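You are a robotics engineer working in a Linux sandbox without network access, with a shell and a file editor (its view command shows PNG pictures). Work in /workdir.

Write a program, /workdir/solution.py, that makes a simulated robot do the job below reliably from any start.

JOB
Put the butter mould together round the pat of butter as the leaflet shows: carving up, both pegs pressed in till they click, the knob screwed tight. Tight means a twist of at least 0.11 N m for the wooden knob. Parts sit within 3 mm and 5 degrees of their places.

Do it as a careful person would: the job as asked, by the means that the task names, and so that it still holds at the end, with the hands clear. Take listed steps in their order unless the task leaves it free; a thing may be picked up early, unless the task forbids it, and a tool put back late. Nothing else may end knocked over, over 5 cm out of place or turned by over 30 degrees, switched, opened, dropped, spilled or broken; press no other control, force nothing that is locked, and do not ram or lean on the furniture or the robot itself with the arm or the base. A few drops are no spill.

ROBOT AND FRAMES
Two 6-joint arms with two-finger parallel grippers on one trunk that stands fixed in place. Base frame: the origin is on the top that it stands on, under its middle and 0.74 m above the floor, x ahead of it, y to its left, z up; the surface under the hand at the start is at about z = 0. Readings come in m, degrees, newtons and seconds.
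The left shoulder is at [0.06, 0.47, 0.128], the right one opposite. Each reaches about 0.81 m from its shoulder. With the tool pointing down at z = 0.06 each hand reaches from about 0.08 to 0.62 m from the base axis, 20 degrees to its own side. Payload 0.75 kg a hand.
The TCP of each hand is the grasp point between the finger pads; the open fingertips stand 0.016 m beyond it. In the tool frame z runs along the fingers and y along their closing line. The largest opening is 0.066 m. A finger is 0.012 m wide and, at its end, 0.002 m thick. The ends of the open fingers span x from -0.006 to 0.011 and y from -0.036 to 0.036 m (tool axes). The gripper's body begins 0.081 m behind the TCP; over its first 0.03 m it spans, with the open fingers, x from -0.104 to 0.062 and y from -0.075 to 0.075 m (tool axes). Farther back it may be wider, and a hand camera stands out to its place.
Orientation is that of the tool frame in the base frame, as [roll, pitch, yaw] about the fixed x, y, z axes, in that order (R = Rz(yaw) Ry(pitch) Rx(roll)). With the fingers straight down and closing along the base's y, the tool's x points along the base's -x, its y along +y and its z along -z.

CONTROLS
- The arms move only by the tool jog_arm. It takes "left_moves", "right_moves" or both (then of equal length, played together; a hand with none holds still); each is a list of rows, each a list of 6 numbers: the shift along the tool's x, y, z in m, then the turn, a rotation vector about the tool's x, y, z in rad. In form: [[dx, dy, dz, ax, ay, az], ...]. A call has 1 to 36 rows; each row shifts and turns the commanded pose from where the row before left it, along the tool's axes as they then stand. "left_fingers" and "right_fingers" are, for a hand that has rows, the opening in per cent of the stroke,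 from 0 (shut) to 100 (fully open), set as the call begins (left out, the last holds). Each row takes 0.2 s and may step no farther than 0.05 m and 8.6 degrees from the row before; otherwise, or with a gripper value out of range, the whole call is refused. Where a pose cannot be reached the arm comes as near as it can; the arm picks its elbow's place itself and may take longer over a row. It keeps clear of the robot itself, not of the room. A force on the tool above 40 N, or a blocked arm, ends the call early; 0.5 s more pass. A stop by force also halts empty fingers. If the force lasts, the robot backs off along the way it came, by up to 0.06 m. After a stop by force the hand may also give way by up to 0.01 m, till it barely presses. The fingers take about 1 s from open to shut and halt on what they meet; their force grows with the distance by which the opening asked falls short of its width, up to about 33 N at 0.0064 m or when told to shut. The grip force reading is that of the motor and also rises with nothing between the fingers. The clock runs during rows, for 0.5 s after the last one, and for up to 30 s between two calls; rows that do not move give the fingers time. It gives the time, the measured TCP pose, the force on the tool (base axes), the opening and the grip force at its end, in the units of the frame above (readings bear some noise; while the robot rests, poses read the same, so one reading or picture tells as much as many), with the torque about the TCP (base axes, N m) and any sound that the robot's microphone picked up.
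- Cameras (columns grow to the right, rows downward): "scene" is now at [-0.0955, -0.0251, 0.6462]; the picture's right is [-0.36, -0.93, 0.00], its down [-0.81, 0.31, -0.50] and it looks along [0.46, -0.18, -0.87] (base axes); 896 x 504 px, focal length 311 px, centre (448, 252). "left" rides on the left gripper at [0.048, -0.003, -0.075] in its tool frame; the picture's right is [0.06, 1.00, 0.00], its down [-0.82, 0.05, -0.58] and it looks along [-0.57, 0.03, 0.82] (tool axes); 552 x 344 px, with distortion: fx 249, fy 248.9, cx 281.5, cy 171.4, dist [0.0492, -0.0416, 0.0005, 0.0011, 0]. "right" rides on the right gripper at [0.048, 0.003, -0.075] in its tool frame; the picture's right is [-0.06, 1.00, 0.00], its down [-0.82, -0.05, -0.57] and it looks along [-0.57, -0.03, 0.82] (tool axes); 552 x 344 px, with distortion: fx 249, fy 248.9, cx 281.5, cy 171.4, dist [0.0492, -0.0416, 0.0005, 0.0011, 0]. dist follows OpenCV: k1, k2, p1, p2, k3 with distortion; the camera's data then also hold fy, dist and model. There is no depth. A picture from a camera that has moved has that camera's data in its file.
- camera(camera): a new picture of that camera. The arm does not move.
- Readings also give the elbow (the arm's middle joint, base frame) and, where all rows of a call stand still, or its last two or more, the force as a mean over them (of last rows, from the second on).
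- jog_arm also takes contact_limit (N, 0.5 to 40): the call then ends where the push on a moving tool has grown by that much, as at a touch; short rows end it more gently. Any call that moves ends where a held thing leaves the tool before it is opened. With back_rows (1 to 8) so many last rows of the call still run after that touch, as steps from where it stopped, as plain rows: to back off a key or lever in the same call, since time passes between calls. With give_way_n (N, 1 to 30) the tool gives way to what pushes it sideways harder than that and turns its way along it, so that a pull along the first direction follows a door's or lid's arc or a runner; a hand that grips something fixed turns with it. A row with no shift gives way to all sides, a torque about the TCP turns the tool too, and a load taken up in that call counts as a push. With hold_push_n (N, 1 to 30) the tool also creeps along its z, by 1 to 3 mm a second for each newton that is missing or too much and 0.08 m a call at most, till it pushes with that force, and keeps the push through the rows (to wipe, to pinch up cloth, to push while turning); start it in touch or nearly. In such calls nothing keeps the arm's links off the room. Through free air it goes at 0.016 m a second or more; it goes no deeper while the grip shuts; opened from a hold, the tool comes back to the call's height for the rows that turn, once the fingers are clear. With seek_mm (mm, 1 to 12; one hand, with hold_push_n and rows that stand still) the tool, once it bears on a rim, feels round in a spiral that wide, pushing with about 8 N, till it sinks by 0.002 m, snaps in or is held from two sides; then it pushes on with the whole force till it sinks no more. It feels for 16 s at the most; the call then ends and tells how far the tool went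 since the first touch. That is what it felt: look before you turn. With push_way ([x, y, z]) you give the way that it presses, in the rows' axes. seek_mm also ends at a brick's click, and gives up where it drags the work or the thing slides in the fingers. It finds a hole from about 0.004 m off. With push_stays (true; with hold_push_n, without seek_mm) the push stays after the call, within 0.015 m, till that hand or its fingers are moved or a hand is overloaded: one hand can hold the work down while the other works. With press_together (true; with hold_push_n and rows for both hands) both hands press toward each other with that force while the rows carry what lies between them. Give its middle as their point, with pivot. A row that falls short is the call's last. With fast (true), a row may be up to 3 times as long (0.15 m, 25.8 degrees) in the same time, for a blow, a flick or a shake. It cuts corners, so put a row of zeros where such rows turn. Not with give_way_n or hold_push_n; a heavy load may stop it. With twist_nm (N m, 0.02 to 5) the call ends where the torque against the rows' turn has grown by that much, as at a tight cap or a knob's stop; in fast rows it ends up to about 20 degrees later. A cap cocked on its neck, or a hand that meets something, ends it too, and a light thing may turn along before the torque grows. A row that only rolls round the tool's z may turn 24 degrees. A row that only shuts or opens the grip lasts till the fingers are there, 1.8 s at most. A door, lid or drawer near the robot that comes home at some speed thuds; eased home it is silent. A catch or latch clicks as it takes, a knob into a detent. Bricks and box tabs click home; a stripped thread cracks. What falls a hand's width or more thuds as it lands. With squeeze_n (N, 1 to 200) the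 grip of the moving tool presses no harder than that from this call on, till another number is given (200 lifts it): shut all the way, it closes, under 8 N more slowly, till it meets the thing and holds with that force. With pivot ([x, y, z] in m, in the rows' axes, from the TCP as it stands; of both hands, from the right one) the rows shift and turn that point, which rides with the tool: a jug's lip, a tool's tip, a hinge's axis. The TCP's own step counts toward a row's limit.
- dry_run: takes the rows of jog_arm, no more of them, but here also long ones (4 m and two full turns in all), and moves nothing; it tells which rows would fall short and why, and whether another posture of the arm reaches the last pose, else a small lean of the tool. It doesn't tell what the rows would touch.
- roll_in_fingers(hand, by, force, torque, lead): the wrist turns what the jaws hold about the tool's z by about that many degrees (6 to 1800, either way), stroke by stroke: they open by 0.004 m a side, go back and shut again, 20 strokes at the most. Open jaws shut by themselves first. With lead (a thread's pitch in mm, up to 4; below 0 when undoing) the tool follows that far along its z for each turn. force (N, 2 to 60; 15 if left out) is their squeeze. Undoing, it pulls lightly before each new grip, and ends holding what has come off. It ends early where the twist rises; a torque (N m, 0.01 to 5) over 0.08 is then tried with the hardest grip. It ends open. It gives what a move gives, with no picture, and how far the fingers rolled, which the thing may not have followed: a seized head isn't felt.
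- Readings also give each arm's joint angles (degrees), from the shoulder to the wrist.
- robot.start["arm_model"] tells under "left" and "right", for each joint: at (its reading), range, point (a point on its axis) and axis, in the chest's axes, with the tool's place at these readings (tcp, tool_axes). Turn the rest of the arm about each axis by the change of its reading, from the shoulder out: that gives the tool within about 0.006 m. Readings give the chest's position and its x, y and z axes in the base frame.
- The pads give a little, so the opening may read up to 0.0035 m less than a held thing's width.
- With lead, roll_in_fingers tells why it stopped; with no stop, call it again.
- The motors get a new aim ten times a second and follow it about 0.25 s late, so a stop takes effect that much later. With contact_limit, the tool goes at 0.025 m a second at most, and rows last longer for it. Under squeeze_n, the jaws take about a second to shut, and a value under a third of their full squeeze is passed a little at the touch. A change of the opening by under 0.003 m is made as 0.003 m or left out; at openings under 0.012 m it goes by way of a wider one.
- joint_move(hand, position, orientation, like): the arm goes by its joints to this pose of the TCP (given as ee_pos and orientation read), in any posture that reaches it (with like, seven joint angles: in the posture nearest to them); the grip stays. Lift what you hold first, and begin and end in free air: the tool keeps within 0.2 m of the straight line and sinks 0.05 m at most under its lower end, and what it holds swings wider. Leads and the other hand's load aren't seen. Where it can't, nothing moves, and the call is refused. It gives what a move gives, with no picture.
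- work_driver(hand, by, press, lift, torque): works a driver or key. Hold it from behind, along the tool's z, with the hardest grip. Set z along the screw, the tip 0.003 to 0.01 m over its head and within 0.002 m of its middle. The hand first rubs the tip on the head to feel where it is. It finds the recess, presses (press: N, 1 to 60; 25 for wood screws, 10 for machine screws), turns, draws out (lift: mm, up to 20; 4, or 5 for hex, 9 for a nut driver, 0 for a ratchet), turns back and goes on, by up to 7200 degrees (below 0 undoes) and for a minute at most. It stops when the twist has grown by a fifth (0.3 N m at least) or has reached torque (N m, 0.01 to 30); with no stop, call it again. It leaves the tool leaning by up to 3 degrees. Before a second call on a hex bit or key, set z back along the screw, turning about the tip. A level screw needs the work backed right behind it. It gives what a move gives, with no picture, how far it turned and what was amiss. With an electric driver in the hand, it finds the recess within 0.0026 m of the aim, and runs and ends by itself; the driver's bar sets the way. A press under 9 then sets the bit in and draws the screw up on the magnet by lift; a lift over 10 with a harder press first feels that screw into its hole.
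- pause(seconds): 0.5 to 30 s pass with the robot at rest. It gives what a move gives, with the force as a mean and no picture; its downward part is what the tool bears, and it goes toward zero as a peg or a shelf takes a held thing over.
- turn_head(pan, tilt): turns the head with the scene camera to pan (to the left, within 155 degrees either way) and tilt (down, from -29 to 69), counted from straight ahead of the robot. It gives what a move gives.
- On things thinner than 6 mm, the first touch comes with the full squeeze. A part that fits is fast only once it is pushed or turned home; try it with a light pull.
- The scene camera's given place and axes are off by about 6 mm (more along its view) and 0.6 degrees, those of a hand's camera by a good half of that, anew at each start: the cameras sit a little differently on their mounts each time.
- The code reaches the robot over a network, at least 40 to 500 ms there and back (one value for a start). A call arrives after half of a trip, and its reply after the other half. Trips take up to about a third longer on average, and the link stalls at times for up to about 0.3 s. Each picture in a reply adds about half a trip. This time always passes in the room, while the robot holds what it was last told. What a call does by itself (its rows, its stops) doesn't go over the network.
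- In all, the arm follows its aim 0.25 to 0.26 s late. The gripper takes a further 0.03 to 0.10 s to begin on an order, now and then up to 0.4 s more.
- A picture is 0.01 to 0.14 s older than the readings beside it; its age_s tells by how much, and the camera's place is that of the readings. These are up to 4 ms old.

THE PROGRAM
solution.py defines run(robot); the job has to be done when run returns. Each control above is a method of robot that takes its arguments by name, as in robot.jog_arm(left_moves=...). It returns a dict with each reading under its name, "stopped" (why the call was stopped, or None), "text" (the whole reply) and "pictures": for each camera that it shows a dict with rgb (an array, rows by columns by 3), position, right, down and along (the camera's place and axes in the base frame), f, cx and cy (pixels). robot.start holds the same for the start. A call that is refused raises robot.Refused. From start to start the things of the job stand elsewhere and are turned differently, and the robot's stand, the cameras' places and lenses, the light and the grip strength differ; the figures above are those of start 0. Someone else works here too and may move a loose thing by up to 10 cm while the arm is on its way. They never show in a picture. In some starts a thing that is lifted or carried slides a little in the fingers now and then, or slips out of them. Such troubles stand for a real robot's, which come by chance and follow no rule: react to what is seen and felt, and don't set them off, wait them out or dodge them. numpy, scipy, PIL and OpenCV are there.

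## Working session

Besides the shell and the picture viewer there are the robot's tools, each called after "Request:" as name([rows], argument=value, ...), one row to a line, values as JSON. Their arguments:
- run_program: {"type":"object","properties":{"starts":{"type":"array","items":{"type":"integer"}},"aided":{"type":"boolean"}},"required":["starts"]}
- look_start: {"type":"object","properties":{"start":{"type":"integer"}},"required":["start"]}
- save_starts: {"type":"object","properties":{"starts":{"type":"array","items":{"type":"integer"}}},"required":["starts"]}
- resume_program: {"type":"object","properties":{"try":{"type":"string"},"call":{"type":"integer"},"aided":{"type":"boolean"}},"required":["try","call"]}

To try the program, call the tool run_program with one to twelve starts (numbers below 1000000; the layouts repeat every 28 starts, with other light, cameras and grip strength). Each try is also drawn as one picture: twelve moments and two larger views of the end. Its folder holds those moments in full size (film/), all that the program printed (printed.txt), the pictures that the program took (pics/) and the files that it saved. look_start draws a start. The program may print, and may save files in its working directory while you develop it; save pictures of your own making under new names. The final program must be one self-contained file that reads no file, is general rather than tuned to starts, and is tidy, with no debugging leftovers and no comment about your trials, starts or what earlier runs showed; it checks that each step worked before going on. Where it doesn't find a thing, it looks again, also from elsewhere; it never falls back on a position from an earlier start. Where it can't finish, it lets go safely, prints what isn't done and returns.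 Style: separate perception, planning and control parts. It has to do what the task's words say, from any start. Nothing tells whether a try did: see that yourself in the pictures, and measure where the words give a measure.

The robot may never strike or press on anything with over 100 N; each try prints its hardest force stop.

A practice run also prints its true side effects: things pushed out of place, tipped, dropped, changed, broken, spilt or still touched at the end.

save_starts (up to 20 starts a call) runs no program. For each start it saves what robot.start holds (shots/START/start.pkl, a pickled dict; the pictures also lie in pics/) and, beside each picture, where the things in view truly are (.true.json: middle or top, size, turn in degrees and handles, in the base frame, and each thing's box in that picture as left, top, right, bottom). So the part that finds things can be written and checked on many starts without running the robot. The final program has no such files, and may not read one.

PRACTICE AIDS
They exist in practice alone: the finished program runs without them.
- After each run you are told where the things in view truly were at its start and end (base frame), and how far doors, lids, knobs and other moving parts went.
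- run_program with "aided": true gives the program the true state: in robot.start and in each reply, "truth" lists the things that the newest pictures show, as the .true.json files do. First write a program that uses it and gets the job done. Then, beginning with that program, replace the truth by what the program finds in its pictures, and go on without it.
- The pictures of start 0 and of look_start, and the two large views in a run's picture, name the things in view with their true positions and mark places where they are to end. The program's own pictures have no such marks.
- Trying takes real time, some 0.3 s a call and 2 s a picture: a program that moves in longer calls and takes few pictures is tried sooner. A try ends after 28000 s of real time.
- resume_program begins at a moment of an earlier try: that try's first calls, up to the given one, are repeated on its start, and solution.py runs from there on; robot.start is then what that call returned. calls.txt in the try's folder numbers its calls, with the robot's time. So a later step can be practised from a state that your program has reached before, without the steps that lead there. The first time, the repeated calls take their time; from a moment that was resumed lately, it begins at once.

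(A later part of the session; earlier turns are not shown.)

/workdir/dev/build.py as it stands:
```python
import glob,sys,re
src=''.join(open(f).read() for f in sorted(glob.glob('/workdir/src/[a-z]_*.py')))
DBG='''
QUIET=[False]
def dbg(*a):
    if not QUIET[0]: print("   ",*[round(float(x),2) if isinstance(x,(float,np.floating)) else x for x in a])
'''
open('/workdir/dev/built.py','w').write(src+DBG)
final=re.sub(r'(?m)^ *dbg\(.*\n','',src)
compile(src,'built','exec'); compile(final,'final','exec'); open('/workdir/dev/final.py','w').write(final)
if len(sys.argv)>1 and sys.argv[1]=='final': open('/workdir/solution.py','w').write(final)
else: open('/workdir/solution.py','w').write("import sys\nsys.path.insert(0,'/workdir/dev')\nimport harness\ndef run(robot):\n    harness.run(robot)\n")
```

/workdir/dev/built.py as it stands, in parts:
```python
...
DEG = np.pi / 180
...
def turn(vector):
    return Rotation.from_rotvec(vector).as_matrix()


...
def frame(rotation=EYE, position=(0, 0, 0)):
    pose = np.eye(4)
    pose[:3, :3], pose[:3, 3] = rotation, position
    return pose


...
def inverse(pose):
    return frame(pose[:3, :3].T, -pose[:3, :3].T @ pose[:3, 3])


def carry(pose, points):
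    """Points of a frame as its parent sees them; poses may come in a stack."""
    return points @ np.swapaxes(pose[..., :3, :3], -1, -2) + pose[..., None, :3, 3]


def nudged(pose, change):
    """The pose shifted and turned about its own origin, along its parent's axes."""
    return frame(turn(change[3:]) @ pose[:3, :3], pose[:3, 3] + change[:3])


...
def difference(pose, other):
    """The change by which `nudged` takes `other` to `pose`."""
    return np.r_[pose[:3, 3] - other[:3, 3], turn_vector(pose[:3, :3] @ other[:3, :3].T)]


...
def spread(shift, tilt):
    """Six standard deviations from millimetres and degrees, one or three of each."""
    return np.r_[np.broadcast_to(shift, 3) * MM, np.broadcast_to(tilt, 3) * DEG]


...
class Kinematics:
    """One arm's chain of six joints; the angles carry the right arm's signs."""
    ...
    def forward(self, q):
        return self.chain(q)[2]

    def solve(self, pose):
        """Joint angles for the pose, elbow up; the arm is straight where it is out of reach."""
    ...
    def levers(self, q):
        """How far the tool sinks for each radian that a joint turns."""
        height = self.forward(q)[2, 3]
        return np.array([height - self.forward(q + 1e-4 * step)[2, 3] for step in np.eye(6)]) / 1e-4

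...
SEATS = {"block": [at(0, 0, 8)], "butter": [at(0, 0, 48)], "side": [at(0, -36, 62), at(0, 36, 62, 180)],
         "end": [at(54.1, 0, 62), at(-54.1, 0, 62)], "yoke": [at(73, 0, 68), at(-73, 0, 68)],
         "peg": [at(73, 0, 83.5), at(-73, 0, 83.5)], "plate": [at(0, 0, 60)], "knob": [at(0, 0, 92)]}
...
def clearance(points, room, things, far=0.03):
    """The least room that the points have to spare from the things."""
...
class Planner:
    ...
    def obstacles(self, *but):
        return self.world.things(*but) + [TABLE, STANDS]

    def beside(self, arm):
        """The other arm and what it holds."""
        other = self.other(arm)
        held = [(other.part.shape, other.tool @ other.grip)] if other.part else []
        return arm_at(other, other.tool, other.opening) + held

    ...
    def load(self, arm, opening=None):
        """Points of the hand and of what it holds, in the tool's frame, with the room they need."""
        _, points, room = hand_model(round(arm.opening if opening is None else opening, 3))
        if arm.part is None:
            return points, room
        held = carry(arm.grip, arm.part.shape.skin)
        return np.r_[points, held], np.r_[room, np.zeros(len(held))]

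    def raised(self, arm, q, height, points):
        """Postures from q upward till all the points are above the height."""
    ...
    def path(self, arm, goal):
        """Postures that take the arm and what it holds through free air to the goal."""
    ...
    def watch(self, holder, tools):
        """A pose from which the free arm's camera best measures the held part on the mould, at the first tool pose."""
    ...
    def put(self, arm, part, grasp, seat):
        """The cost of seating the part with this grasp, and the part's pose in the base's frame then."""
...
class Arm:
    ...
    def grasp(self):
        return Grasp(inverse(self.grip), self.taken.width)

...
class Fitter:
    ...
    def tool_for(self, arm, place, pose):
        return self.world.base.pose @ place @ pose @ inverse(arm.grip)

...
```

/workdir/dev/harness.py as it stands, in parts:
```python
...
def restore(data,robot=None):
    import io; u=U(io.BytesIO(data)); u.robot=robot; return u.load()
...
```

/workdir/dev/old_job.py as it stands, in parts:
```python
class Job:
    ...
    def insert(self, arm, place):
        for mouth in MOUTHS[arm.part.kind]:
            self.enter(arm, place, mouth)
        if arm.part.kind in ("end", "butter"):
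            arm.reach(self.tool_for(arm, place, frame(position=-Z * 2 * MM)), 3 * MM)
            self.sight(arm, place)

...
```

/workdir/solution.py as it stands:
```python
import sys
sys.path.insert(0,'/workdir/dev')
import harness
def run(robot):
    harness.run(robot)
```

Request:
run_program(starts=[28,29])

```text
start 28: the program ran to its end; ended at 218 s after 82 calls; force stops 0; side effects: mould butter is still touched; picture: runs/037_start28/film.png
truly, at the start (base frame, m): butter mould base middle [0.315, -0.06, 0.022], turned -90.0 degrees; carved print block middle [0.235, 0.264, 0.018], turned 169.0 degrees; butter pat middle [0.385, 0.116, 0.034], turned 1.0 degrees; grooved side board middle [0.423, -0.295, 0.052], turned -90.0 degrees; grooved side board middle [0.487, -0.295, 0.052], turned -90.0 degrees; end board middle [0.295, -0.221, 0.043], turned -90.0 degrees; end board middle [0.295, -0.269, 0.043], turned -90.0 degrees; clamp yoke middle [0.19, -0.256, 0.023], turned 128.0 degrees; clamp yoke middle [0.272, -0.431, 0.029], turned 172.0 degrees; press plate middle [0.48, 0.14, 0.022], turned -90.0 degrees; locking peg middle [0.465, -0.032, 0.06], turned -90.0 degrees; locking peg middle [0.465, -0.088, 0.06], turned -90.0 degrees; wooden knob middle [0.401, 0.306, 0.028], turned -9.0 degrees; work board middle [0.38, -0.06, 0.024], turned -90.0 degrees; butter mould leaflet middle [0.645, 0.21, 0.133], turned -90.0 degrees
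truly, at the end (base frame, m): butter mould base middle [0.314, -0.058, 0.022], turned -90.0 degrees; carved print block middle [0.314, -0.058, 0.034], turned 90.0 degrees; butter pat middle [0.311, -0.057, 0.072], turned -91.0 degrees; grooved side board middle [0.423, -0.295, 0.052], turned -90.0 degrees; grooved side board middle [0.487, -0.295, 0.052], turned -90.0 degrees; end board middle [0.295, -0.221, 0.043], turned -90.0 degrees; end board middle [0.295, -0.269, 0.043], turned -90.0 degrees; clamp yoke middle [0.19, -0.256, 0.023], turned 128.0 degrees; clamp yoke middle [0.272, -0.431, 0.029], turned 172.0 degrees; press plate middle [0.48, 0.14, 0.022], turned -90.0 degrees; locking peg middle [0.465, -0.032, 0.06], turned -90.0 degrees; locking peg middle [0.465, -0.088, 0.06], turned -90.0 degrees; wooden knob middle [0.401, 0.306, 0.028], turned -9.0 degrees; work board middle [0.38, -0.06, 0.024], turned -90.0 degrees; butter mould leaflet middle [0.645, 0.21, 0.133], turned -90.0 degrees
 -0.06 -0.14]
    base [-0.31  0.05  0.35 -0.04 -0.01  0.  ]
    grip [-0.05  0.    0.03  0.03  0.03 -0.  ]
    stands [-0.51  0.23  0.03  0.08  0.02 -0.23]
    sunk 3.95 of 4.0
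    fits 0.83/307 0.96/143 0.92/381 0.90/191
    fuse [0.96 0.74 0.99 0.92] [-0.39 -0.61 -0.91  0.   -0.14 -0.06]
    base [ 0.54  0.29 -0.52  0.01  0.08  0.01]
    SEATED block [ 0.01  0.44  0.04  0.12 -0.   -0.18]
[ck block call 64 t=173 real 109 robot 69]
===== butter
    confirm base 1.28 [-1.16  0.12  0.15  0.2  -0.42 -0.03]
    confirm butter 1.45 [ 0.06  0.24 -0.01 -0.21 -0.06 -0.46]
    confirm plate 1.32 [-0.13 -0.05 -0.01 -0.07 -0.2  -0.12]
    confirm yoke 1.07 [ 0.12 -0.17 -0.08 -0.18  0.02  0.02]
    confirm yoke 1.05 [-0.04 -0.08  0.06  0.43  0.06  0.15]
    confirm knob 0.78 [-0.07 -0.08  0.   -0.02 -0.05 -0.  ]
    ROUTE butter 0.89 [('left', np.float64(-0.94))] False
    spot butter 0.95 192 [-3.26 -0.59  1.58  0.04  0.74 -0.61]
    spot butter 0.84 144 [-0.03 -0.27 -0.13 -0.13 -0.14 -0.07]
    settle [ 0.36 -1.25  1.04 -0.1  -0.21  0.08]
    settle [ 0.65  0.36 -0.36  0.09 -0.11 -0.05]
    spot butter 0.93 137 [-0.33 -0.29  0.33  0.3  -0.03 -0.03]
    settle [-0.45  0.16 -1.83  0.48 -0.02 -0.04]
    settle [ 0.87  0.35  0.71 -0.09 -0.23  0.06]
    settle [-0.11  0.56  0.72  0.    0.16 -0.  ]
    shut 51.8 miss [ 0.11 -0.56 -0.71 -0.   -0.16  0.  ]
    held 0.68 106 [ 0.72 -0.44  2.43 -0.41 -2.53 -0.87]
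    watch 40 1.46
Traceback (most recent call last):
  File "/workdir/dev/harness.py", line 37, in run
    try: exp.main(job)
         ~~~~~~~~^^^^^
  File "/workdir/dev/exp.py", line 9, in main
    print('=====',k); job.step(k.rstrip('2')); save(job,k)
                      ~~~~~~~~^^^^^^^^^^^^^^^
  File "/workdir/dev/built.py", line 1966, in step
    self.fitter.fit(*self.take(kind))
    ~~~~~~~~~~~~~~~^^^^^^^^^^^^^^^^^^
  File "/workdir/dev/built.py", line 1895, in fit
    place = self.hover(arm, seat)
  File "/workdir/dev/built.py", line 1819, in hover
    self.mover.go(planner.other(arm), planner.watch(arm, tools), opening=FULL_OPENING)
    ~~~~~~~~~~~~~^^^^^^^^^^^^^^^^^^^^^^^^^^^^^^^^^^^^^^^^^^^^^^^^^^^^^^^^^^^^^^^^^^^^^
  File "/workdir/dev/built.py", line 1705, in go
    arm.follow(self.planner.path(arm, goal), **options)
               ~~~~~~~~~~~~~~~~~^^^^^^^^^^^
  File "/workdir/dev/built.py", line 1345, in path
    raise Trouble(f"the {arm.name} arm has no free path")
built.Trouble: the right arm has no free path
[ck end call 82 t=218 real 131 robot 86]

start 29: the program ran to its end; ended at 282 s after 110 calls; force stops 0; side effects: none; picture: runs/037_start29/film.png
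truly, at the start (base frame, m): butter mould base middle [0.265, -0.01, 0.022], turned -90.0 degrees; carved print block middle [0.188, 0.228, 0.018], turned -118.0 degrees; butter pat middle [0.33, 0.19, 0.034], turned -90.0 degrees; grooved side board middle [0.373, -0.245, 0.052], turned -90.0 degrees; grooved side board middle [0.437, -0.245, 0.052], turned -90.0 degrees; end board middle [0.245, -0.171, 0.043], turned -90.0 degrees; end board middle [0.245, -0.219, 0.043], turned -90.0 degrees; clamp yoke middle [0.149, -0.163, 0.017], turned 167.0 degrees; clamp yoke middle [0.176, -0.302, 0.029], turned -177.0 degrees; press plate middle [0.43, 0.19, 0.022], turned -90.0 degrees; locking peg middle [0.415, 0.018, 0.06], turned -90.0 degrees; locking peg middle [0.415, -0.038, 0.06], turned -90.0 degrees; wooden knob middle [0.432, 0.296, 0.028], turned -85.0 degrees; work board middle [0.33, -0.01, 0.024], turned -90.0 degrees; butter mould leaflet middle [0.595, 0.26, 0.133], turned -90.0 degrees
truly, at the end (base frame, m): butter mould base middle [0.265, -0.009, 0.022], turned -90.0 degrees; carved print block middle [0.265, -0.01, 0.034], turned -90.0 degrees; butter pat middle [0.264, -0.009, 0.06], turned -90.0 degrees; grooved side board middle [0.373, -0.245, 0.052], turned -90.0 degrees; grooved side board middle [0.437, -0.245, 0.052], turned -90.0 degrees; end board middle [0.245, -0.171, 0.043], turned -90.0 degrees; end board middle [0.245, -0.219, 0.043], turned -90.0 degrees; clamp yoke middle [0.149, -0.163, 0.017], turned 167.0 degrees; clamp yoke middle [0.176, -0.302, 0.029], turned -177.0 degrees; press plate middle [0.43, 0.19, 0.022], turned -90.0 degrees; locking peg middle [0.415, 0.018, 0.06], turned -90.0 degrees; locking peg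 middle [0.415, -0.038, 0.06], turned -90.0 degrees; wooden knob middle [0.432, 0.296, 0.028], turned -85.0 degrees; work board middle [0.33, -0.01, 0.024], turned -90.0 degrees; butter mould leaflet middle [0.595, 0.26, 0.133], turned -90.0 degrees
/44 0.74/150 0.88/378 0.75/131
    fuse [0.31 0.94 0.97 0.69] [ 1.52  2.17  1.98 -0.16  0.63  0.06]
    base [-0.69 -3.97 -2.26  0.33 -0.6   0.02]
    grip [-0.38 -0.01 -0.01  0.02  0.16  0.06]
    stands [ 3.06 -0.96 10.97  0.68 -0.27 -0.2 ]
    fits 0.79/44 0.70/150 0.80/372 0.79/129
    fuse [0.75 0.94 0.96 0.3 ] [ 0.99  2.29  0.96 -0.84  0.53 -0.44]
    base [ 0.61 -0.01  1.01  0.68  0.03  0.48]
    grip [-0.06  0.02 -0.   -0.02 -0.07 -0.02]
    stands [ 0.97 -0.96  0.09 -0.06  0.11 -0.72]
    settle [-0.55  0.66  1.5  -0.53  0.02  0.14]
    settle [-0.73  0.97  4.11 -0.32  0.03 -0.02]
    settle [-0.26 -0.64  4.11 -0.42  0.02 -0.02]
    settle [-0.25  0.25  1.52 -0.21 -0.06 -0.03]
    fits 0.92/181 0.98/120 0.79/366 0.81/179
    fuse [0.96 0.95 0.99 0.89] [ 0.86 -1.56  0.24  0.16  0.18  0.11]
    base [ 0.14  3.83  0.71 -1.02  0.47 -0.53]
    SEATED butter [ 0.06 -0.04  0.2   0.05  0.04  0.31]
[ck butter call 101 t=255 real 150 robot 106]
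===== side
    confirm base 1.19 [ 0.46 -0.88  0.52  0.17  0.31  0.16]
    confirm plate 1.45 [-0.03 -0.05 -0.01  0.2  -0.03  0.15]
    confirm yoke 1.05 [ 0.03 -0.03 -0.1  -0.16 -0.11 -0.07]
    confirm yoke 1.06 [-0.1   0.02  0.05 -0.1  -0.35 -0.02]
    confirm knob 0.84 [-0.01 -0.04 -0.01  0.   -0.11 -0.01]
    ROUTE side 0.88 [('right', np.float64(-1.0))] False
    spot side 0.9 195 [ 1.34  1.71  0.26  0.12 -0.12 -0.12]
    spot side 0.89 157 [-0.21  0.38 -0.56  0.03  0.27 -0.04]
    settle [-1.55 -0.58 -7.51 -0.76  0.66  0.16]
Traceback (most recent call last):
  File "/workdir/dev/harness.py", line 37, in run
    try: exp.main(job)
         ~~~~~~~~^^^^^
  File "/workdir/dev/exp.py", line 9, in main
    print('=====',k); job.step(k.rstrip('2')); save(job,k)
                      ~~~~~~~~^^^^^^^^^^^^^^^
  File "/workdir/dev/built.py", line 1966, in step
    self.fitter.fit(*self.take(kind))
                     ~~~~~~~~~^^^^^^
  File "/workdir/dev/built.py", line 1957, in take
    self.mover.fetch(arm, route.part, grasp)
    ~~~~~~~~~~~~~~~~^^^^^^^^^^^^^^^^^^^^^^^^
  File "/workdir/dev/built.py", line 1741, in fetch
    arm.settle(backed(tool, back), spread([1, 1, 2] if back else [0.8, 0.8, 1.2], 0.5), 3)
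    ~~~~~~~~~~^^^^^^^^^^^^^^^^^^^^^^^^^^^^^^^^^^^^^^^^^^^^^^^^^^^^^^^^^^^^^^^^^^^^^^^^^^^^
  File "/workdir/dev/built.py", line 1685, in settle
    raise Trouble(f"something is in the way of the {self.name} arm")
built.Trouble: something is in the way of the right arm
[ck end call 110 t=282 real 161 robot 115]
```

```bash
cd /workdir; grep -v -e fuse -e confirm runs/037_start29/printed.txt | cut -c1-150 | head -120
```

```text
    find base 1.35 [268.15 -13.71  32.4    0.    -0.1   89.88]
    find butter 1.54 [335.66 187.53  52.1   -0.44   0.14  89.53]
    find plate 1.39 [435.8  187.44  24.07   0.41  -0.6   90.57]
    find block 1.4 [191.81 225.38  23.85   0.21   0.14  62.27]
    find yoke 1.02 [ 178.61 -306.89   45.91   -0.38   -0.24    3.25]
    find yoke 1.01 [ 151.79 -167.43   34.05   -0.73    0.06  167.11]
    find knob 0.84 [435.67 292.72  44.     0.05  -0.17   0.  ]
    calibrate left 0.91 [-9.32  6.52 -0.82 -1.01  3.35  4.03]
    calibrate left 0.86 [ 0.65 -1.47  1.22 -0.3   0.46 -0.22]
    calibrate left 0.98 [ 0.21 -0.65 -0.23 -0.32 -0.24 -0.15]
    calibrate left 0.92 [-0.15  0.97 -0.26  0.2  -0.28  0.16]
    calibrate left 0.95 [-1.29  0.21 -0.01  0.53  0.27 -0.16]
    calibrate left 0.86 [ 0.18  0.05  0.28 -0.05 -0.14  0.17]
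    calibrate right 0.89 [-4.99 -5.26 -3.53 -0.74  0.6   1.8 ]
    calibrate right 0.93 [ 0.34 -2.73 -1.4  -0.86 -0.33 -0.78]
    calibrate right 0.97 [-1.56  1.19  0.65  0.05 -0.21  0.21]
    calibrate right 0.88 [ 2.53  1.77  1.52  0.22 -0.15  0.  ]
    calibrate right 0.85 [ 0.07  1.38 -0.41  0.14 -0.22  0.07]
    calibrate right 0.89 [ 0.97 -0.24  0.17  0.17  0.01  0.1 ]
[ck cal call 31 t=118 real 68 robot 38]
===== block
    ROUTE block 1.53 [('left', np.float64(-1.0))] False
    spot block 0.84 188 [ 0.66 -0.81 -1.37  0.01 -0.21 -0.17]
    spot block 0.98 146 [-0.1   0.06 -0.57 -0.3  -0.17  0.03]
    settle [-3.73  1.99 -3.85  0.59  0.59  0.04]
    settle [-0.6   2.79 -2.53  0.53  0.41  0.05]
    settle [-0.52  1.95 -0.59  0.08  0.17  0.06]
    spot block 0.92 145 [-0.08  0.19  0.3  -0.03 -0.11  0.  ]
    settle [-1.63  0.11 -0.98  0.13  0.3   0.06]
    settle [ 0.06 -0.58  0.08 -0.08 -0.15 -0.13]
    shut 57.4 miss [ 0.49  0.32 -0.08  0.17  0.    0.13]
    held 0.88 127 [ 0.17 -0.34  0.    0.25 -0.02 -0.01]
    watch 22 1.56
    fits 0.93/141 0.95/127 0.94/331 0.65/215
    base [-0.27  0.38 -0.7   0.04 -0.39 -0.07]
    grip [ 0.62  0.03 -0.74  0.04 -0.07 -0.02]
    stands [-2.06 -3.75 26.18 -3.75  2.51  0.1 ]
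    fits 0.82/157 0.94/127 0.93/289 0.71/210
    base [-0.18 -0.16 -0.02 -0.06  0.03 -0.  ]
    grip [ 0.11  0.01 -0.14  0.03  0.   -0.02]
    stands [-2.26 -3.7  15.36 -4.14  2.24  0.11]
    settle [-0.91  0.53 -1.92  0.1   0.02 -0.18]
    settle [-0.75 -0.86 -1.56 -0.31  0.2   0.  ]
    settle [ 0.08 -0.78  0.38 -0.1   0.    0.04]
    read sunk 2.32
    fits 0.88/190 0.96/127 0.93/297 0.76/186
    base [-0.04  0.82  0.29 -0.03 -0.    0.09]
    grip [ 0.06 -0.03 -0.08 -0.13  0.02 -0.  ]
    stands [ 0.9   1.28  4.93 -3.46  2.22 -0.08]
    sunk 2.74 of 3.85
    read sunk 3.58
    fits 0.87/191 0.96/127 0.93/293 0.89/120
    base [-0.23  0.06  0.02  0.01 -0.   -0.02]
    grip [-0.05 -0.01  0.08  0.02 -0.    0.  ]
    stands [-0.71  0.09  0.28  0.01  0.05 -0.05]
    sunk 3.75 of 4.0
    fits 0.85/309 0.97/145 0.95/338 0.90/192
    base [ 0.1   0.18  0.16  0.04  0.06 -0.01]
    SEATED block [-0.51 -0.    0.04  0.05  0.03  0.01]
[ck block call 67 t=184 real 109 robot 71]
===== butter
    ROUTE butter 0.3 [('left', np.float64(-1.0))] False
    spot butter 0.77 150 [-1.61 -0.73  0.3  -1.17  0.15  0.34]
    spot butter 0.96 120 [ 0.3  -0.38  1.14  1.49 -0.04 -0.13]
    settle [ 1.42  1.92 -0.65  0.45 -0.08  0.16]
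    settle [-1.63  0.03 -1.29  0.14  0.02 -0.26]
    settle [-0.52  1.24 -1.09  0.15  0.02 -0.26]
    spot butter 0.84 130 [-0.2  -0.81 -0.36  0.29 -0.2   0.05]
    settle [ 1.13 -0.07 -1.53  0.09 -0.22 -0.12]
    settle [-0.45  0.32 -0.28  0.08  0.17 -0.21]
    shut 51.7 miss [-0.32 -0.45  0.28 -0.17  0.08  0.21]
    held 0.73 137 [-1.45  0.6   2.38 -0.17 -0.59 -0.28]
    watch 19 1.74
    fits 0.96/44 0.74/150 0.88/378 0.75/131
    base [-0.69 -3.97 -2.26  0.33 -0.6   0.02]
    grip [-0.38 -0.01 -0.01  0.02  0.16  0.06]
    stands [ 3.06 -0.96 10.97  0.68 -0.27 -0.2 ]
    fits 0.79/44 0.70/150 0.80/372 0.79/129
    base [ 0.61 -0.01  1.01  0.68  0.03  0.48]
    grip [-0.06  0.02 -0.   -0.02 -0.07 -0.02]
    stands [ 0.97 -0.96  0.09 -0.06  0.11 -0.72]
    settle [-0.55  0.66  1.5  -0.53  0.02  0.14]
    settle [-0.73  0.97  4.11 -0.32  0.03 -0.02]
    settle [-0.26 -0.64  4.11 -0.42  0.02 -0.02]
    settle [-0.25  0.25  1.52 -0.21 -0.06 -0.03]
    fits 0.92/181 0.98/120 0.79/366 0.81/179
    base [ 0.14  3.83  0.71 -1.02  0.47 -0.53]
    SEATED butter [ 0.06 -0.04  0.2   0.05  0.04  0.31]
[ck butter call 101 t=255 real 150 robot 106]
===== side
    ROUTE side 0.88 [('right', np.float64(-1.0))] False
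    spot side 0.9 195 [ 1.34  1.71  0.26  0.12 -0.12 -0.12]
    spot side 0.89 157 [-0.21  0.38 -0.56  0.03  0.27 -0.04]
    settle [-1.55 -0.58 -7.51 -0.76  0.66  0.16]
Traceback (most recent call last):
  File "/workdir/dev/harness.py", line 37, in run
    try: exp.main(job)
         ~~~~~~~~^^^^^
  File "/workdir/dev/exp.py", line 9, in main
    print('=====',k); job.step(k.rstrip('2')); save(job,k)
                      ~~~~~~~~^^^^^^^^^^^^^^^
  File "/workdir/dev/built.py", line 1966, in step
    self.fitter.fit(*self.take(kind))
                     ~~~~~~~~~^^^^^^
  File "/workdir/dev/built.py", line 1957, in take
    self.mover.fetch(arm, route.part, grasp)
    ~~~~~~~~~~~~~~~~^^^^^^^^^^^^^^^^^^^^^^^^
  File "/workdir/dev/built.py", line 1741, in fetch
    arm.settle(backed(tool, back), spread([1, 1, 2] if back else [0.8, 0.8, 1.2], 0.5), 3)
    ~~~~~~~~~~^^^^^^^^^^^^^^^^^^^^^^^^^^^^^^^^^^^^^^^^^^^^^^^^^^^^^^^^^^^^^^^^^^^^^^^^^^^^
  File "/workdir/dev/built.py", line 1685, in settle
    raise Trouble(f"something is in the way of the {self.name} arm")
built.Trouble: something is in the way of the right arm
[ck end call 110 t=282 real 161 robot 115]
```

```bash
cd /workdir && cat > dev/h1.py <<'E'
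# fit a play-operator model of each joint to a run's calls
import sys; sys.path.insert(0,'/workdir/dev')
exec(open('/workdir/dev/load.py').read())
def calls(run,name):
    st,L=pickle.load(open(run+'/log.pkl','rb')); K=Kinematics([.06,.47 if name=='left' else -.47,.128])
    rd=lambda r: frame(Rotation.from_euler('xyz',r[name+'_orientation'],degrees=True).as_matrix(),r[name+'_ee_pos'])
    cmd=rd(st); out=[]; prev=cmd
    for n,nm,kw,r,_ in L:
        if nm=='joint_move' and kw['hand']==name: cmd=frame(Rotation.from_euler('xyz',kw['orientation'],degrees=True).as_matrix(),kw['position'])
        if nm=='jog_arm' and name+'_moves' in kw:
            qs=[]
            for row in kw[name+'_moves']: cmd=cmd@frame(turn(row[3:]),row[:3]); qs.append(K.solve(cmd))
            out.append((n,K.solve(prev),np.array(qs),K.solve(rd(r)),r[name+'_opening'],np.array([K.levers(q) for q in qs]),r['clock']))
        if name+'_ee_pos' in r: prev=rd(r)
    return out
def sim(C,j,x):
    res=[]
    for n,q0,qs,q1,op,lv,t in C:
        q=q0[j]/DEG
        for c,l in zip(qs[:,j]/DEG,lv[:,j]):
            mid=c+x[0]+x[1]*l; d=x[2]+x[3]*abs(l); q=min(max(q,mid-d),mid+d)
        res.append(q1[j]/DEG-q)
    return np.array(res)
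if __name__=='__main__':
  for run in sys.argv[1:]:
    run=sorted(_g.glob(f'/workdir/runs/{run}*'))[0]
    for name in ('left','right'):
        C=[c for c in calls(run,name) if c[4]>0.064 or True]; print(run[-12:],name,len(C))
        for j in range(6):
            x0=np.array([Arm.SAG[0,j],Arm.SAG[1,j],Arm.DRAG[0,j],Arm.DRAG[1,j]])/DEG
            f=least_squares(lambda x:np.r_[sim(C,j,x)/.05,(x-x0)/[.5,1,.3,.5]],x0,loss='soft_l1')
            print('  j',j,x0,'->',f.x,'rms %.3f -> %.3f'%(sim(C,j,x0).std(),sim(C,j,f.x).std()),'mad %.3f'%np.median(abs(sim(C,j,f.x))))
E
python dev/h1.py 037_start28 037_start29; python - <<'E'
import pickle
st,L=pickle.load(open('/workdir/runs/037_start29/log.pkl','rb'))
for l in L[-6:]: print(l[0],l[1],len(l[2].get('right_moves',[])),l[3].get('right_wrist_force'),l[3].get('right_ee_pos'),l[3].get('clock'))
E
```

```text
/037_start28 left 37
  j 0 [0.   0.   0.18 0.  ] -> [0.02 0.   0.14 0.  ] rms 0.305 -> 0.293 mad 0.059
  j 1 [-0.33  2.67  0.    1.6 ] -> [-0.89  2.02  0.34  0.76] rms 0.333 -> 0.193 mad 0.071
  j 2 [0.55 0.   0.35 0.  ] -> [ 0.24 -0.3   0.36 -0.12] rms 0.239 -> 0.223 mad 0.133
  j 3 [0.   2.5  0.17 0.  ] -> [ 0.07  3.64  0.23 -1.37] rms 0.354 -> 0.350 mad 0.143
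  j 4 [-0.1   2.    0.18  0.  ] -> [-0.01  1.96  0.15  0.06] rms 0.202 -> 0.203 mad 0.144
  j 5 [0.   0.   0.17 0.  ] -> [0.04 0.   0.24 0.  ] rms 0.310 -> 0.307 mad 0.153
/037_start28 right 10
  j 0 [0.   0.   0.18 0.  ] -> [ 0.09 -0.    0.09  0.  ] rms 0.398 -> 0.358 mad 0.169
  j 1 [-0.33  2.67  0.    1.6 ] -> [-0.61  2.21 -0.18  1.98] rms 0.186 -> 0.180 mad 0.087
  j 2 [0.55 0.   0.35 0.  ] -> [ 0.43 -1.13  0.37 -0.17] rms 0.217 -> 0.208 mad 0.098
  j 3 [0.   2.5  0.17 0.  ] -> [-0.18  2.47  0.09 -0.01] rms 0.662 -> 0.638 mad 0.562
  j 4 [-0.1   2.    0.18  0.  ] -> [ 0.04 -3.8   0.35 -0.5 ] rms 0.363 -> 0.288 mad 0.159
  j 5 [0.   0.   0.17 0.  ] -> [0.08 0.   0.08 0.  ] rms 0.616 -> 0.569 mad 0.324
/037_start29 left 49
  j 0 [0.   0.   0.18 0.  ] -> [0.06 0.   0.15 0.  ] rms 0.160 -> 0.151 mad 0.063
  j 1 [-0.33  2.67  0.    1.6 ] -> [-1.05  4.16 -0.06  2.21] rms 0.323 -> 0.271 mad 0.085
  j 2 [0.55 0.   0.35 0.  ] -> [-0.42  0.36  0.57 -0.9 ] rms 0.441 -> 0.420 mad 0.290
  j 3 [0.   2.5  0.17 0.  ] -> [ 0.31 -1.11  0.19 -0.94] rms 0.431 -> 0.398 mad 0.122
  j 4 [-0.1   2.    0.18  0.  ] -> [ 0.23  0.38  0.24 -1.02] rms 0.346 -> 0.327 mad 0.248
  j 5 [0.   0.   0.17 0.  ] -> [-0.14  0.    0.19  0.  ] rms 0.302 -> 0.298 mad 0.109
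/037_start29 right 15
  j 0 [0.   0.   0.18 0.  ] -> [-0.12 -0.    0.09  0.  ] rms 0.437 -> 0.382 mad 0.177
  j 1 [-0.33  2.67  0.    1.6 ] -> [-1.2   3.19  0.87 -0.47] rms 0.268 -> 0.187 mad 0.087
  j 2 [0.55 0.   0.35 0.  ] -> [ 0.32 -0.28  0.51 -0.37] rms 0.251 -> 0.250 mad 0.055
  j 3 [0.   2.5  0.17 0.  ] -> [-0.01  2.33  0.09 -0.01] rms 0.802 -> 0.772 mad 0.539
  j 4 [-0.1   2.    0.18  0.  ] -> [ 0.12 -2.15  0.32 -0.36] rms 0.234 -> 0.170 mad 0.063
  j 5 [0.   0.   0.17 0.  ] -> [-0.08 -0.    0.09  0.  ] rms 0.654 -> 0.601 mad 0.413
105 camera 0 None None None
106 jog_arm 20 [-1.8, -1.1, -1.9] [0.3703, -0.2749, 0.2067] 275.5
107 camera 0 None None None
108 jog_arm 8 [-4.1, -2.5, -2.1] [0.3727, -0.2432, 0.1356] 278.8
109 camera 0 None None None
110 jog_arm 9 [2.8, 2.2, 1.2] [0.3745, -0.2414, 0.1119] 282.2
```

```bash
cd /workdir && cat > dev/h2.py <<'E'
import sys; sys.path.insert(0,'/workdir/dev')
exec(open('/workdir/dev/h1.py').read().split("if __name__")[0])
X0=np.array([Arm.SAG[0],Arm.SAG[1],Arm.DRAG[0],Arm.DRAG[1]]).T/DEG
for run in sys.argv[1:]:
    run=sorted(_g.glob(f'/workdir/runs/{run}*'))[0]
    for name in ('left','right'):
        C0=[c for c in calls(run,name) if c[4]>0.02]; K=Kinematics([.06,.47 if name=='left' else -.47,.128]); P=frame(position=K.forward(C0[0][1])[:3,3])
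        T=[[K.forward(q) for q in c[2][-8:]] for c in C0]
        def mk(e):
            E=P@nudged(np.eye(4),e*S)@inverse(P); return [(c[0],c[1] if len(c[2])<=8 else c[2][-9],np.array([K.solve(E@t) for t in ts]),c[3],c[4],c[5][-8:],c[6]) for c,ts in zip(C0,T)]
        def res(x):
            C=mk(x[:6]); p=x[6:].reshape(6,4); return np.r_[np.concatenate([sim(C,j,X0[j]+p[j]) for j in range(6)])/.05,(p/[.2,.5,.15,.3]).ravel()]
        f=least_squares(res,np.zeros(30),loss='soft_l1',max_nfev=15); C=mk(f.x[:6]); p=f.x[6:].reshape(6,4)
        print(run[-12:],name,len(C),'E',f.x[:6])
        for j in range(6): print('  j',j,X0[j],'->',X0[j]+p[j],'rms %.3f -> %.3f'%(np.sqrt((sim(C,j,X0[j])**2).mean()),sim(C,j,X0[j]+p[j]).std()))
E
time python dev/h2.py 037_start28 037_start29
```

```text
/037_start28 left 37 E [-0.13  0.69  7.16 -0.79 -0.72 -0.08]
  j 0 [0.   0.   0.18 0.  ] -> [-0.   -0.    0.19  0.  ] rms 0.137 -> 0.137
  j 1 [-0.33  2.67  0.    1.6 ] -> [-0.29  2.41  0.13  1.29] rms 0.189 -> 0.173
  j 2 [0.55 0.   0.35 0.  ] -> [ 0.36 -0.02  0.38 -0.16] rms 0.260 -> 0.201
  j 3 [0.   2.5  0.17 0.  ] -> [-0.14  2.87  0.15  0.13] rms 0.194 -> 0.138
  j 4 [-0.1   2.    0.18  0.  ] -> [ 0.1   1.53  0.12 -0.02] rms 0.222 -> 0.177
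  j 5 [0.   0.   0.17 0.  ] -> [0.01 0.   0.26 0.  ] rms 0.174 -> 0.159
/037_start28 right 10 E [-0.16 -0.06  3.82  0.59 -0.54 -0.09]
  j 0 [0.   0.   0.18 0.  ] -> [ 0.05 -0.    0.2  -0.  ] rms 0.135 -> 0.126
  j 1 [-0.33  2.67  0.    1.6 ] -> [-0.32  2.55  0.08  1.5 ] rms 0.138 -> 0.137
  j 2 [0.55 0.   0.35 0.  ] -> [ 0.2  -0.23  0.39 -0.1 ] rms 0.435 -> 0.079
  j 3 [0.   2.5  0.17 0.  ] -> [-0.08  2.54  0.04 -0.2 ] rms 0.126 -> 0.097
  j 4 [-0.1   2.    0.18  0.  ] -> [ 0.11  1.73  0.15 -0.14] rms 0.299 -> 0.216
  j 5 [0.   0.   0.17 0.  ] -> [-0.08  0.    0.04  0.  ] rms 0.148 -> 0.132
/037_start29 left 49 E [ 0.56 -0.72  1.95 -0.46 -0.57  0.18]
  j 0 [0.   0.   0.18 0.  ] -> [0.01 0.   0.19 0.  ] rms 0.124 -> 0.118
  j 1 [-0.33  2.67  0.    1.6 ] -> [-0.65  3.27  0.41  1.37] rms 0.432 -> 0.371
  j 2 [0.55 0.   0.35 0.  ] -> [ 0.17 -0.04  0.34 -0.03] rms 0.475 -> 0.298
  j 3 [0.   2.5  0.17 0.  ] -> [0.02 2.61 0.12 0.17] rms 0.163 -> 0.152
  j 4 [-0.1   2.    0.18  0.  ] -> [ 0.54  1.79  0.11 -0.16] rms 0.593 -> 0.185
  j 5 [0.   0.   0.17 0.  ] -> [ 0.09 -0.    0.21  0.  ] rms 0.198 -> 0.174
/037_start29 right 15 E [-0.19 -0.24  0.43  0.27 -0.41 -0.12]
  j 0 [0.   0.   0.18 0.  ] -> [-0.16 -0.   -0.    0.  ] rms 0.321 -> 0.264
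  j 1 [-0.33  2.67  0.    1.6 ] -> [-0.46  2.57  0.23  1.6 ] rms 0.545 -> 0.424
  j 2 [0.55 0.   0.35 0.  ] -> [-0.03 -0.19  0.24 -0.05] rms 0.758 -> 0.277
  j 3 [0.   2.5  0.17 0.  ] -> [ 0.29  2.45  0.07 -0.03] rms 0.415 -> 0.265
  j 4 [-0.1   2.    0.18  0.  ] -> [ 0.44  1.98  0.17 -0.02] rms 0.618 -> 0.185
  j 5 [0.   0.   0.17 0.  ] -> [-0.41 -0.    0.04  0.  ] rms 0.477 -> 0.303
real	0m12.613s
user	0m12.127s
sys	0m1.053s
```

```bash
cd /workdir && cat > dev/h3.py <<'E'
import sys; sys.path.insert(0,'/workdir/dev')
exec(open('/workdir/dev/h1.py').read().split("if __name__")[0])
X0=np.array([Arm.SAG[0],Arm.SAG[1],Arm.DRAG[0],Arm.DRAG[1]]).T/DEG
run=sorted(_g.glob(f'/workdir/runs/{sys.argv[1]}*'))[0]; name=sys.argv[2]
C=calls(run,name); K=Kinematics([.06,.47 if name=='left' else -.47,.128]); R=np.array([sim(C,j,X0[j]) for j in range(6)]).T
for c,r in zip(C,R): print(c[0],len(c[2]),'q',(c[3]/DEG).round(),'res',r,'tool',difference(K.forward(c[3]),K.forward(c[3]-r*DEG))/S,round(c[4],3))
E
python dev/h3.py 037_start29 right; python dev/h3.py 037_start29 left | cut -c1-170
```

```text
2 15 q [ -1. -22. 104.   1.  98.  -1.] res [-0.76 -0.07 -0.39  0.73  0.08 -0.65] tool [ 0.64 -0.67  2.36  0.72 -0.39 -0.01] 0.066
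19 18 q [66.  1. 98. -0. 66.  0.] res [ 0.3  -0.57 -0.49 -0.45  0.24  0.39] tool [-0.38  0.9   6.92  0.61 -0.65 -0.01] 0.066
21 15 q [ 95.   0. 117. -46.  52. 110.] res [ 0.07 -0.47 -0.36 -0.92  0.3   0.44] tool [ 1.59  1.93  6.81  0.93 -0.72 -0.03] 0.066
23 18 q [55. 29. 53. 22. 96. 98.] res [ 0.09 -0.34 -1.   -0.18  0.42  0.12] tool [ 0.17  0.52  7.9   0.63 -0.68  0.11] 0.066
25 32 q [  36.    4.  109.   42.   59. -108.] res [-0.24 -0.34 -0.63  0.57  0.42 -0.45] tool [ 2.01  1.53  6.88  0.97 -0.43  0.14] 0.066
27 18 q [ 77.  22.  67. -23.  87. -99.] res [ 0.41 -0.49 -0.22 -0.64  0.09  0.51] tool [-1.24  0.5   6.17  0.67 -0.78 -0.12] 0.066
29 25 q [ 65. -19. 143.  -1.  11.  -1.] res [-0.07 -0.95 -0.31 -1.89 -0.34  1.74] tool [ 2.59  1.71  8.7   1.31 -0.97 -0.23] 0.066
31 18 q [ -2. -22. 104.   3.  99.  -4.] res [-0.97 -0.4  -0.36  1.1   0.06 -0.92] tool [-0.15 -0.26  3.64  1.08 -0.75  0.11] 0.066
48 23 q [ 92.  -2. 125. -56.  46.  92.] res [ 0.01 -0.62 -0.36 -0.68  0.44  0.02] tool [ 1.7   1.68  7.27  0.77 -0.73  0.07] 0.066
69 20 q [ -2. -22. 104.   2.  99.  -4.] res [-0.9  -0.27 -0.25  0.87  0.03 -0.58] tool [-0.02 -0.75  2.49  0.86 -0.52 -0.2 ] 0.066
86 26 q [ 93.  -3. 124. -55.  46.  91.] res [ 0.14 -0.84 -0.39 -0.54  0.53  0.32] tool [ 0.84  1.5   8.67  1.13 -0.53 -0.16] 0.066
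103 20 q [ -2. -22. 104.   2.  99.  -4.] res [-0.91 -0.44  0.05  0.93 -0.08 -0.69] tool [-0.87 -0.52  1.69  0.92 -0.52 -0.09] 0.066
106 20 q [ 31.   2.  92.   2.  86. -61.] res [-0.18 -0.77  0.06  0.25 -0.09 -0.42] tool [-0.66 -0.71  4.66  0.64 -0.56  0.22] 0.026
108 8 q [ 35.   7.  98.   2.  74. -58.] res [-0.19 -1.06 -0.09  0.16  0.37 -0.46] tool [-0.3  -1.15  7.66  0.59 -0.56  0.23] 0.026
110 9 q [ 35.   9. 101.   2.  70. -57.] res [-0.11 -0.81 -0.4   0.19  0.23 -0.08] tool [ 1.39  0.83  7.46  0.71 -0.7  -0.09] 0.026
1 15 q [  1. -22. 104.  -1.  98.   1.] res [ 0.64 -0.48 -0.05 -0.92 -0.18  0.51] tool [-0.43 -0.5   2.28 -0.9  -0.71 -0.01] 0.066
5 19 q [-66.   6.  91.   0.  67.   0.] res [ 0.   -0.62 -0.42  0.37  0.13 -0.05] tool [ 1.36 -0.04  7.3  -0.7  -0.69  0.  ] 0.066
7 15 q [-39.   2. 113. -48.  51. 106.] res [-0.1  -0.7  -0.46 -0.27 -0.02  0.04] tool [ 0.91 -2.19  8.24 -0.92 -0.8   0.  ] 0.066
9 18 q [-76.  34.  45.  18.  99. 100.] res [ 0.04 -0.15 -1.12  0.43  0.71  0.06] tool [ 1.52  0.54  7.56 -0.47 -0.51  0.27] 0.066
11 36 q [ -92.    5.  103.   36.   62. -102.] res [-0.22 -0.19 -0.7   0.7   0.5  -0.23] tool [ 0.55 -2.21  6.47 -0.63 -0.68  0.03] 0.066
12 4 q [ -92.    6.  106.   38.   59. -105.] res [ 0.01 -0.39 -0.49  0.81  0.5  -0.54] tool [ 2.51 -1.22  6.8  -0.79 -0.7   0.44] 0.066
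14 26 q [-53.  24.  63. -26.  88. -98.] res [-0.09 -0.58 -0.05  0.23 -0.21  0.03] tool [-0.11  0.04  5.03 -0.53 -0.69 -0.01] 0.066
16 24 q [-65. -15. 139.  -3.  11.  -2.] res [-0.1  -0.7  -0.27  1.95 -0.55 -1.7 ] tool [ 1.89 -2.13  7.63 -1.16 -1.03  0.05] 0.066
18 18 q [  2. -22. 104.  -4.  98.  -2.] res [ 0.59 -0.25 -0.18 -0.64 -0.13  0.2 ] tool [ 0.41  0.23  2.07 -0.62 -0.58  0.3 ] 0.066
34 24 q [-57. -15. 123.  -3.  72.  57.] res [ 0.09 -0.36 -0.4   0.39 -0.14 -0.18] tool [ 2.75 -1.12  3.56 -0.54 -0.8   0.15] 0.066
36 8 q [-61.  -7. 130.  -3.  57.  53.] res [ 0.18 -0.47 -0.27  0.24 -0.04 -0.1 ] tool [ 2.52 -1.27  3.41 -0.58 -0.55  0.16] 0.066
38 8 q [-61.  -4. 132.  -3.  52.  53.] res [ 0.25 -0.4  -0.47  0.3   0.07  0.18] tool [ 3.44 -2.07  3.79 -0.59 -0.6  -0.12] 0.066
39 4 q [-62.  -4. 132.  -3.  51.  52.] res [-0.12 -0.42 -0.49  0.29 -0.11 -0.25] tool [ 2.23 -3.65  3.98 -0.78 -0.69 -0.05] 0.066
40 3 q [-61.  -4. 132.  -3.  52.  52.] res [-0.14 -0.09 -0.65  0.33  0.03 -0.26] tool [ 2.3  -3.76  3.05 -0.5  -0.57 -0.1 ] 0.066
42 5 q [-61.  -2. 133.  -3.  49.  53.] res [ 0.13 -0.34 -0.51  0.48 -0.03 -0.1 ] tool [ 3.68 -2.81  3.57 -0.6  -0.74 -0.09] 0.066
43 3 q [-61.  -2. 133.  -3.  49.  53.] res [ 0.13 -0.25 -0.43  0.23  0.16  0.06] tool [ 2.44 -1.97  2.84 -0.38 -0.4  -0.09] 0.066
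44 1 q [-61.  -2. 133.  -3.  49.  53.] res [-0.03 -0.03 -0.13  0.14 -0.03  0.01] tool [ 0.69 -0.77  0.61 -0.11 -0.18 -0.14] 0.057
45 8 q [-61.  -6. 132.  -3.  54.  53.] res [ 0.15 -0.24 -0.34  0.17 -0.09  0.16] tool [ 2.41 -1.93  2.53 -0.52 -0.45 -0.11] 0.057
47 16 q [-67.  35.  68.   0.  74.  19.] res [ 0.04 -0.19 -1.06  0.61  0.6  -0.07] tool [ 3.39 -1.88  7.23 -0.36 -0.8  -0.04] 0.057
51 7 q [-67.  36.  69.   1.  73.  18.] res [ 0.12 -0.18 -1.04  0.47  0.57 -0.1 ] tool [ 3.76 -1.91  6.99 -0.42 -0.67  0.11] 0.057
54 3 q [-67.  36.  69.   0.  72.  18.] res [ 0.08  0.03 -0.85  0.34  0.26 -0.16] tool [ 2.99 -2.18  4.13 -0.39 -0.52  0.16] 0.057
55 3 q [-67.  36.  69.   1.  72.  18.] res [ 0.03 -0.04 -0.86  0.49  0.59 -0.21] tool [ 2.63 -1.25  4.75 -0.11 -0.55  0.12] 0.057
56 3 q [-67.  36.  70.   0.  71.  18.] res [ 0.01 -0.13 -0.52  0.51  0.26 -0.13] tool [ 2.36 -0.95  3.87 -0.17 -0.6   0.  ] 0.057
57 14 q [-67.  35.  71.  -0.  71.  18.] res [ 0.09 -0.34 -0.95  0.55  0.31 -0.14] tool [ 4.03 -2.82  7.9  -0.7  -0.86  0.07] 0.057
60 8 q [-66.  38.  66.  -3.  75.  20.] res [-0.01 -0.38 -0.91  0.45  0.52 -0.18] tool [ 2.57 -2.29  7.98 -0.52 -0.71  0.02] 0.057
63 3 q [-66.  38.  66.  -3.  76.  20.] res [-0.01  0.06 -0.6   0.33  0.39 -0.06] tool [ 1.48 -0.91  2.42 -0.   -0.34 -0.05] 0.057
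64 1 q [-66.  38.  66.  -3.  76.  20.] res [ 0.01 -0.06 -0.75  0.26  0.41 -0.03] tool [ 1.81 -1.65  4.3  -0.26 -0.38 -0.04] 0.066
65 10 q [-66.  37.  62.  -3.  81.  20.] res [ 0.02 -0.01 -1.12  0.05  0.43 -0.13] tool [ 1.7  -2.95  5.91 -0.62 -0.33  0.12] 0.066
68 22 q [  2. -22. 105.  -4.  98.  -2.] res [ 0.43 -0.15 -0.39 -0.73  0.17  0.31] tool [ 0.21 -0.74  2.78 -0.72 -0.4   0.02] 0.066
72 19 q [-42.   4.  97.  -4.  79.  45.] res [-0.12 -0.56 -0.36  0.1  -0.04 -0.29] tool [ 0.75 -1.27  5.48 -0.56 -0.77  0.16] 0.066
74 8 q [-44.  11. 104.  -5.  64.  42.] res [-0.1  -0.35 -0.92 -0.01  0.41 -0.49] tool [ 2.43 -3.45  6.71 -0.6  -0.57  0.36] 0.066
76 7 q [-45.  13. 105.  -3.  61.  42.] res [-0.12 -0.41 -0.64  0.06  0.1   0.01] tool [ 2.38 -3.27  5.69 -0.64 -0.71 -0.17] 0.066
77 3 q [-45.  13. 105.  -3.  62.  41.] res [ 0.19 -0.32 -0.63  0.21  0.37 -0.11] tool [ 3.4  -0.68  5.01 -0.28 -0.53  0.18] 0.066
78 3 q [-45.  13. 105.  -3.  62.  41.] res [ 0.04  0.03 -1.1   0.    0.41 -0.24] tool [ 3.8  -3.48  4.8  -0.46 -0.45  0.25] 0.066
80 5 q [-45.  14. 106.  -3.  60.  41.] res [ 0.05 -0.54 -0.91 -0.03  0.65 -0.19] tool [ 3.06 -2.83  7.69 -0.59 -0.53  0.23] 0.066
81 3 q [-45.  15. 106.  -3.  59.  41.] res [-0.02 -0.44 -0.57  0.21  0.33 -0.3 ] tool [ 2.45 -1.81  5.5  -0.35 -0.6   0.16] 0.066
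82 1 q [-45.  15. 106.  -3.  59.  41.] res [-0.02 -0.02 -0.55 -0.11  0.   -0.14] tool [ 2.12 -2.76  2.64 -0.47 -0.34  0.17] 0.052
83 7 q [-45.  13. 104.  -3.  63.  41.] res [-0.    0.02 -0.74 -0.25  0.26  0.37] tool [ 1.87 -3.05  3.3  -0.5  -0.17 -0.27] 0.052
85 15 q [-66.  37.  61.  -3.  83.  20.] res [-0.05  0.37 -1.11  0.29  0.33 -0.23] tool [ 1.86 -2.78  2.25 -0.24 -0.43  0.12] 0.052
89 5 q [-66.  38.  62.  -2.  82.  20.] res [ 0.12  0.18 -1.23  0.36  0.75  0.09] tool [ 3.16 -1.53  4.61 -0.14 -0.44 -0.06] 0.052
92 3 q [-66.  39.  60.  -2.  83.  19.] res [-0.    0.27 -1.82  0.27  1.16 -0.13] tool [ 2.26 -2.92  6.81 -0.24 -0.4   0.05] 0.052
93 3 q [-66.  39.  60.  -2.  83.  19.] res [ 0.03  0.56 -1.71  0.36  0.76 -0.14] tool [ 3.11 -3.35  3.6  -0.22 -0.49  0.08] 0.052
94 3 q [-66.  39.  61.  -2.  82.  19.] res [ 0.01  0.51 -1.3   0.46  0.53 -0.25] tool [ 2.84 -2.42  1.92 -0.05 -0.52  0.17] 0.051
95 3 q [-66.  39.  60.  -2.  83.  19.] res [ 0.02  0.61 -1.33  0.37  0.69 -0.24] tool [ 2.46 -1.99  1.18  0.13 -0.34  0.18] 0.051
96 8 q [-66.  38.  62.  -2.  82.  19.] res [ 0.1   0.38 -1.22  0.19  0.63  0.07] tool [ 2.61 -1.98  2.75 -0.12 -0.26 -0.02] 0.052
97 3 q [-66.  38.  61.  -2.  82.  19.] res [ 0.01  0.   -1.2   0.19  0.62 -0.06] tool [ 1.92 -2.57  6.07 -0.45 -0.4   0.01] 0.052
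98 1 q [-66.  38.  61.  -2.  82.  19.] res [-0.02  0.01 -1.25  0.28  0.63 -0.09] tool [ 2.04 -2.71  6.29 -0.44 -0.5   0.  ] 0.06
99 9 q [-66.  37.  56.  -2.  88.  20.] res [-0.    0.32 -2.01  0.27  1.11  0.15] tool [ 2.34 -3.12  7.47 -0.44 -0.47 -0.21] 0.06
102 22 q [  2. -23. 105.  -4.  98.  -2.] res [ 0.2   0.21 -0.72 -0.74  0.14  0.11] tool [ 2.1  -1.67  3.05 -0.72 -0.4  -0.01] 0.06
```

```bash
cd /workdir && cat > dev/ck.py <<'E'
import sys; sys.path.insert(0,'/workdir/dev')
import os; os.system('python /workdir/dev/build.py')
from built import *
import built,harness,pickle,glob,time
S=spread(1,1)
def ck(run,name='end'):
    run=sorted(glob.glob(f'/workdir/runs/{run}*'))[0]; return harness.restore(pickle.load(open(f'{run}/ck_{name}.pkl','rb'))[1])
E
cat > /tmp/t.py <<'E'
exec(open('/workdir/dev/ck.py').read())
job=ck('037_start28'); pl=job.planner; a,b=job.arms; f=job.fitter
place=pl.put(a,a.part,a.grasp(),SEATS['butter'][0])[1]
tools=[f.tool_for(a,place,p) for p in (np.eye(4),np.eye(4))]
v=pl.watch(a,tools); print(v, b.kinematics.solve(v)/DEG, b.kinematics.solve(b.tool)/DEG); print(a.tool)
pts,room=pl.load(b); things=pl.obstacles()+pl.beside(b)
st,en=b.kinematics.solve(b.tool),b.kinematics.solve(v)
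for h in (0,.12,.19,.3):
    up,down=pl.raised(b,st,h,pts),pl.raised(b,en,h,pts)
    path=up+list(np.linspace(up[-1],down[-1],25)[1:-1])+down[::-1]
    print(h,[(int(min(c)*1000),int(np.argmin(c))) for q in path for c in [[clearance(carry(b.kinematics.forward(q),pts),room,[t]) for t in things]]],len(things))
E
python /tmp/t.py
```

```text
    watch 40 1.46
[[ 0.41 -0.62  0.67  0.25]
 [-0.87 -0.04  0.49 -0.13]
 [-0.27 -0.78 -0.56  0.1 ]
 [ 0.    0.    0.    1.  ]] [ 76.19  -2.9  138.94 -97.45  32.73  53.12] [ -0.5  -22.44 103.95   0.71  97.75  -0.33]
[[ 0.02  1.   -0.01  0.32]
 [ 0.96 -0.02 -0.29 -0.06]
 [-0.29 -0.   -0.96  0.09]
 [ 0.    0.    0.    1.  ]]
0 [(30, 0), (30, 0), (30, 0), (30, 0), (30, 0), (30, 0), (30, 0), (30, 0), (30, 0), (30, 0), (30, 0), (30, 0), (30, 0), (30, 0), (30, 0), (30, 0), (30, 0), (20, 16), (-1, 16), (-14, 16), (-8, 16), (17, 16), (9, 16), (8, 16), (30, 0)] 19
0.12 [(30, 0), (30, 0), (30, 0), (30, 0), (30, 0), (30, 0), (30, 0), (30, 0), (30, 0), (30, 0), (30, 0), (30, 0), (30, 0), (30, 0), (30, 0), (30, 0), (30, 0), (30, 0), (12, 16), (5, 16), (18, 16), (30, 0), (17, 16), (-1, 16), (7, 16), (12, 16), (19, 16), (25, 16), (30, 0)] 19
0.19 [(30, 0), (30, 0), (30, 0), (30, 0), (30, 0), (30, 0), (30, 0), (30, 0), (30, 0), (30, 0), (30, 0), (30, 0), (30, 0), (30, 0), (30, 0), (30, 0), (30, 0), (30, 0), (30, 0), (30, 0), (30, 0), (30, 0), (18, 16), (14, 16), (2, 16), (0, 16), (0, 16), (0, 16), (1, 16), (7, 16), (12, 16), (19, 16), (25, 16), (30, 0)] 19
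0.3 [(30, 0), (30, 0), (30, 0), (30, 0), (30, 0), (30, 0), (30, 0), (30, 0), (30, 0), (30, 0), (30, 0), (30, 0), (30, 0), (30, 0), (30, 0), (30, 0), (30, 0), (30, 0), (30, 0), (30, 0), (30, 0), (30, 0), (30, 0), (30, 0), (30, 0), (30, 0), (30, 0), (30, 0), (30, 0), (30, 0), (30, 0), (30, 0), (30, 0), (29, 16), (15, 16), (2, 16), (0, 16), (0, 16), (0, 16), (1, 16), (7, 16), (12, 16), (19, 16), (25, 16), (30, 0)] 19
```

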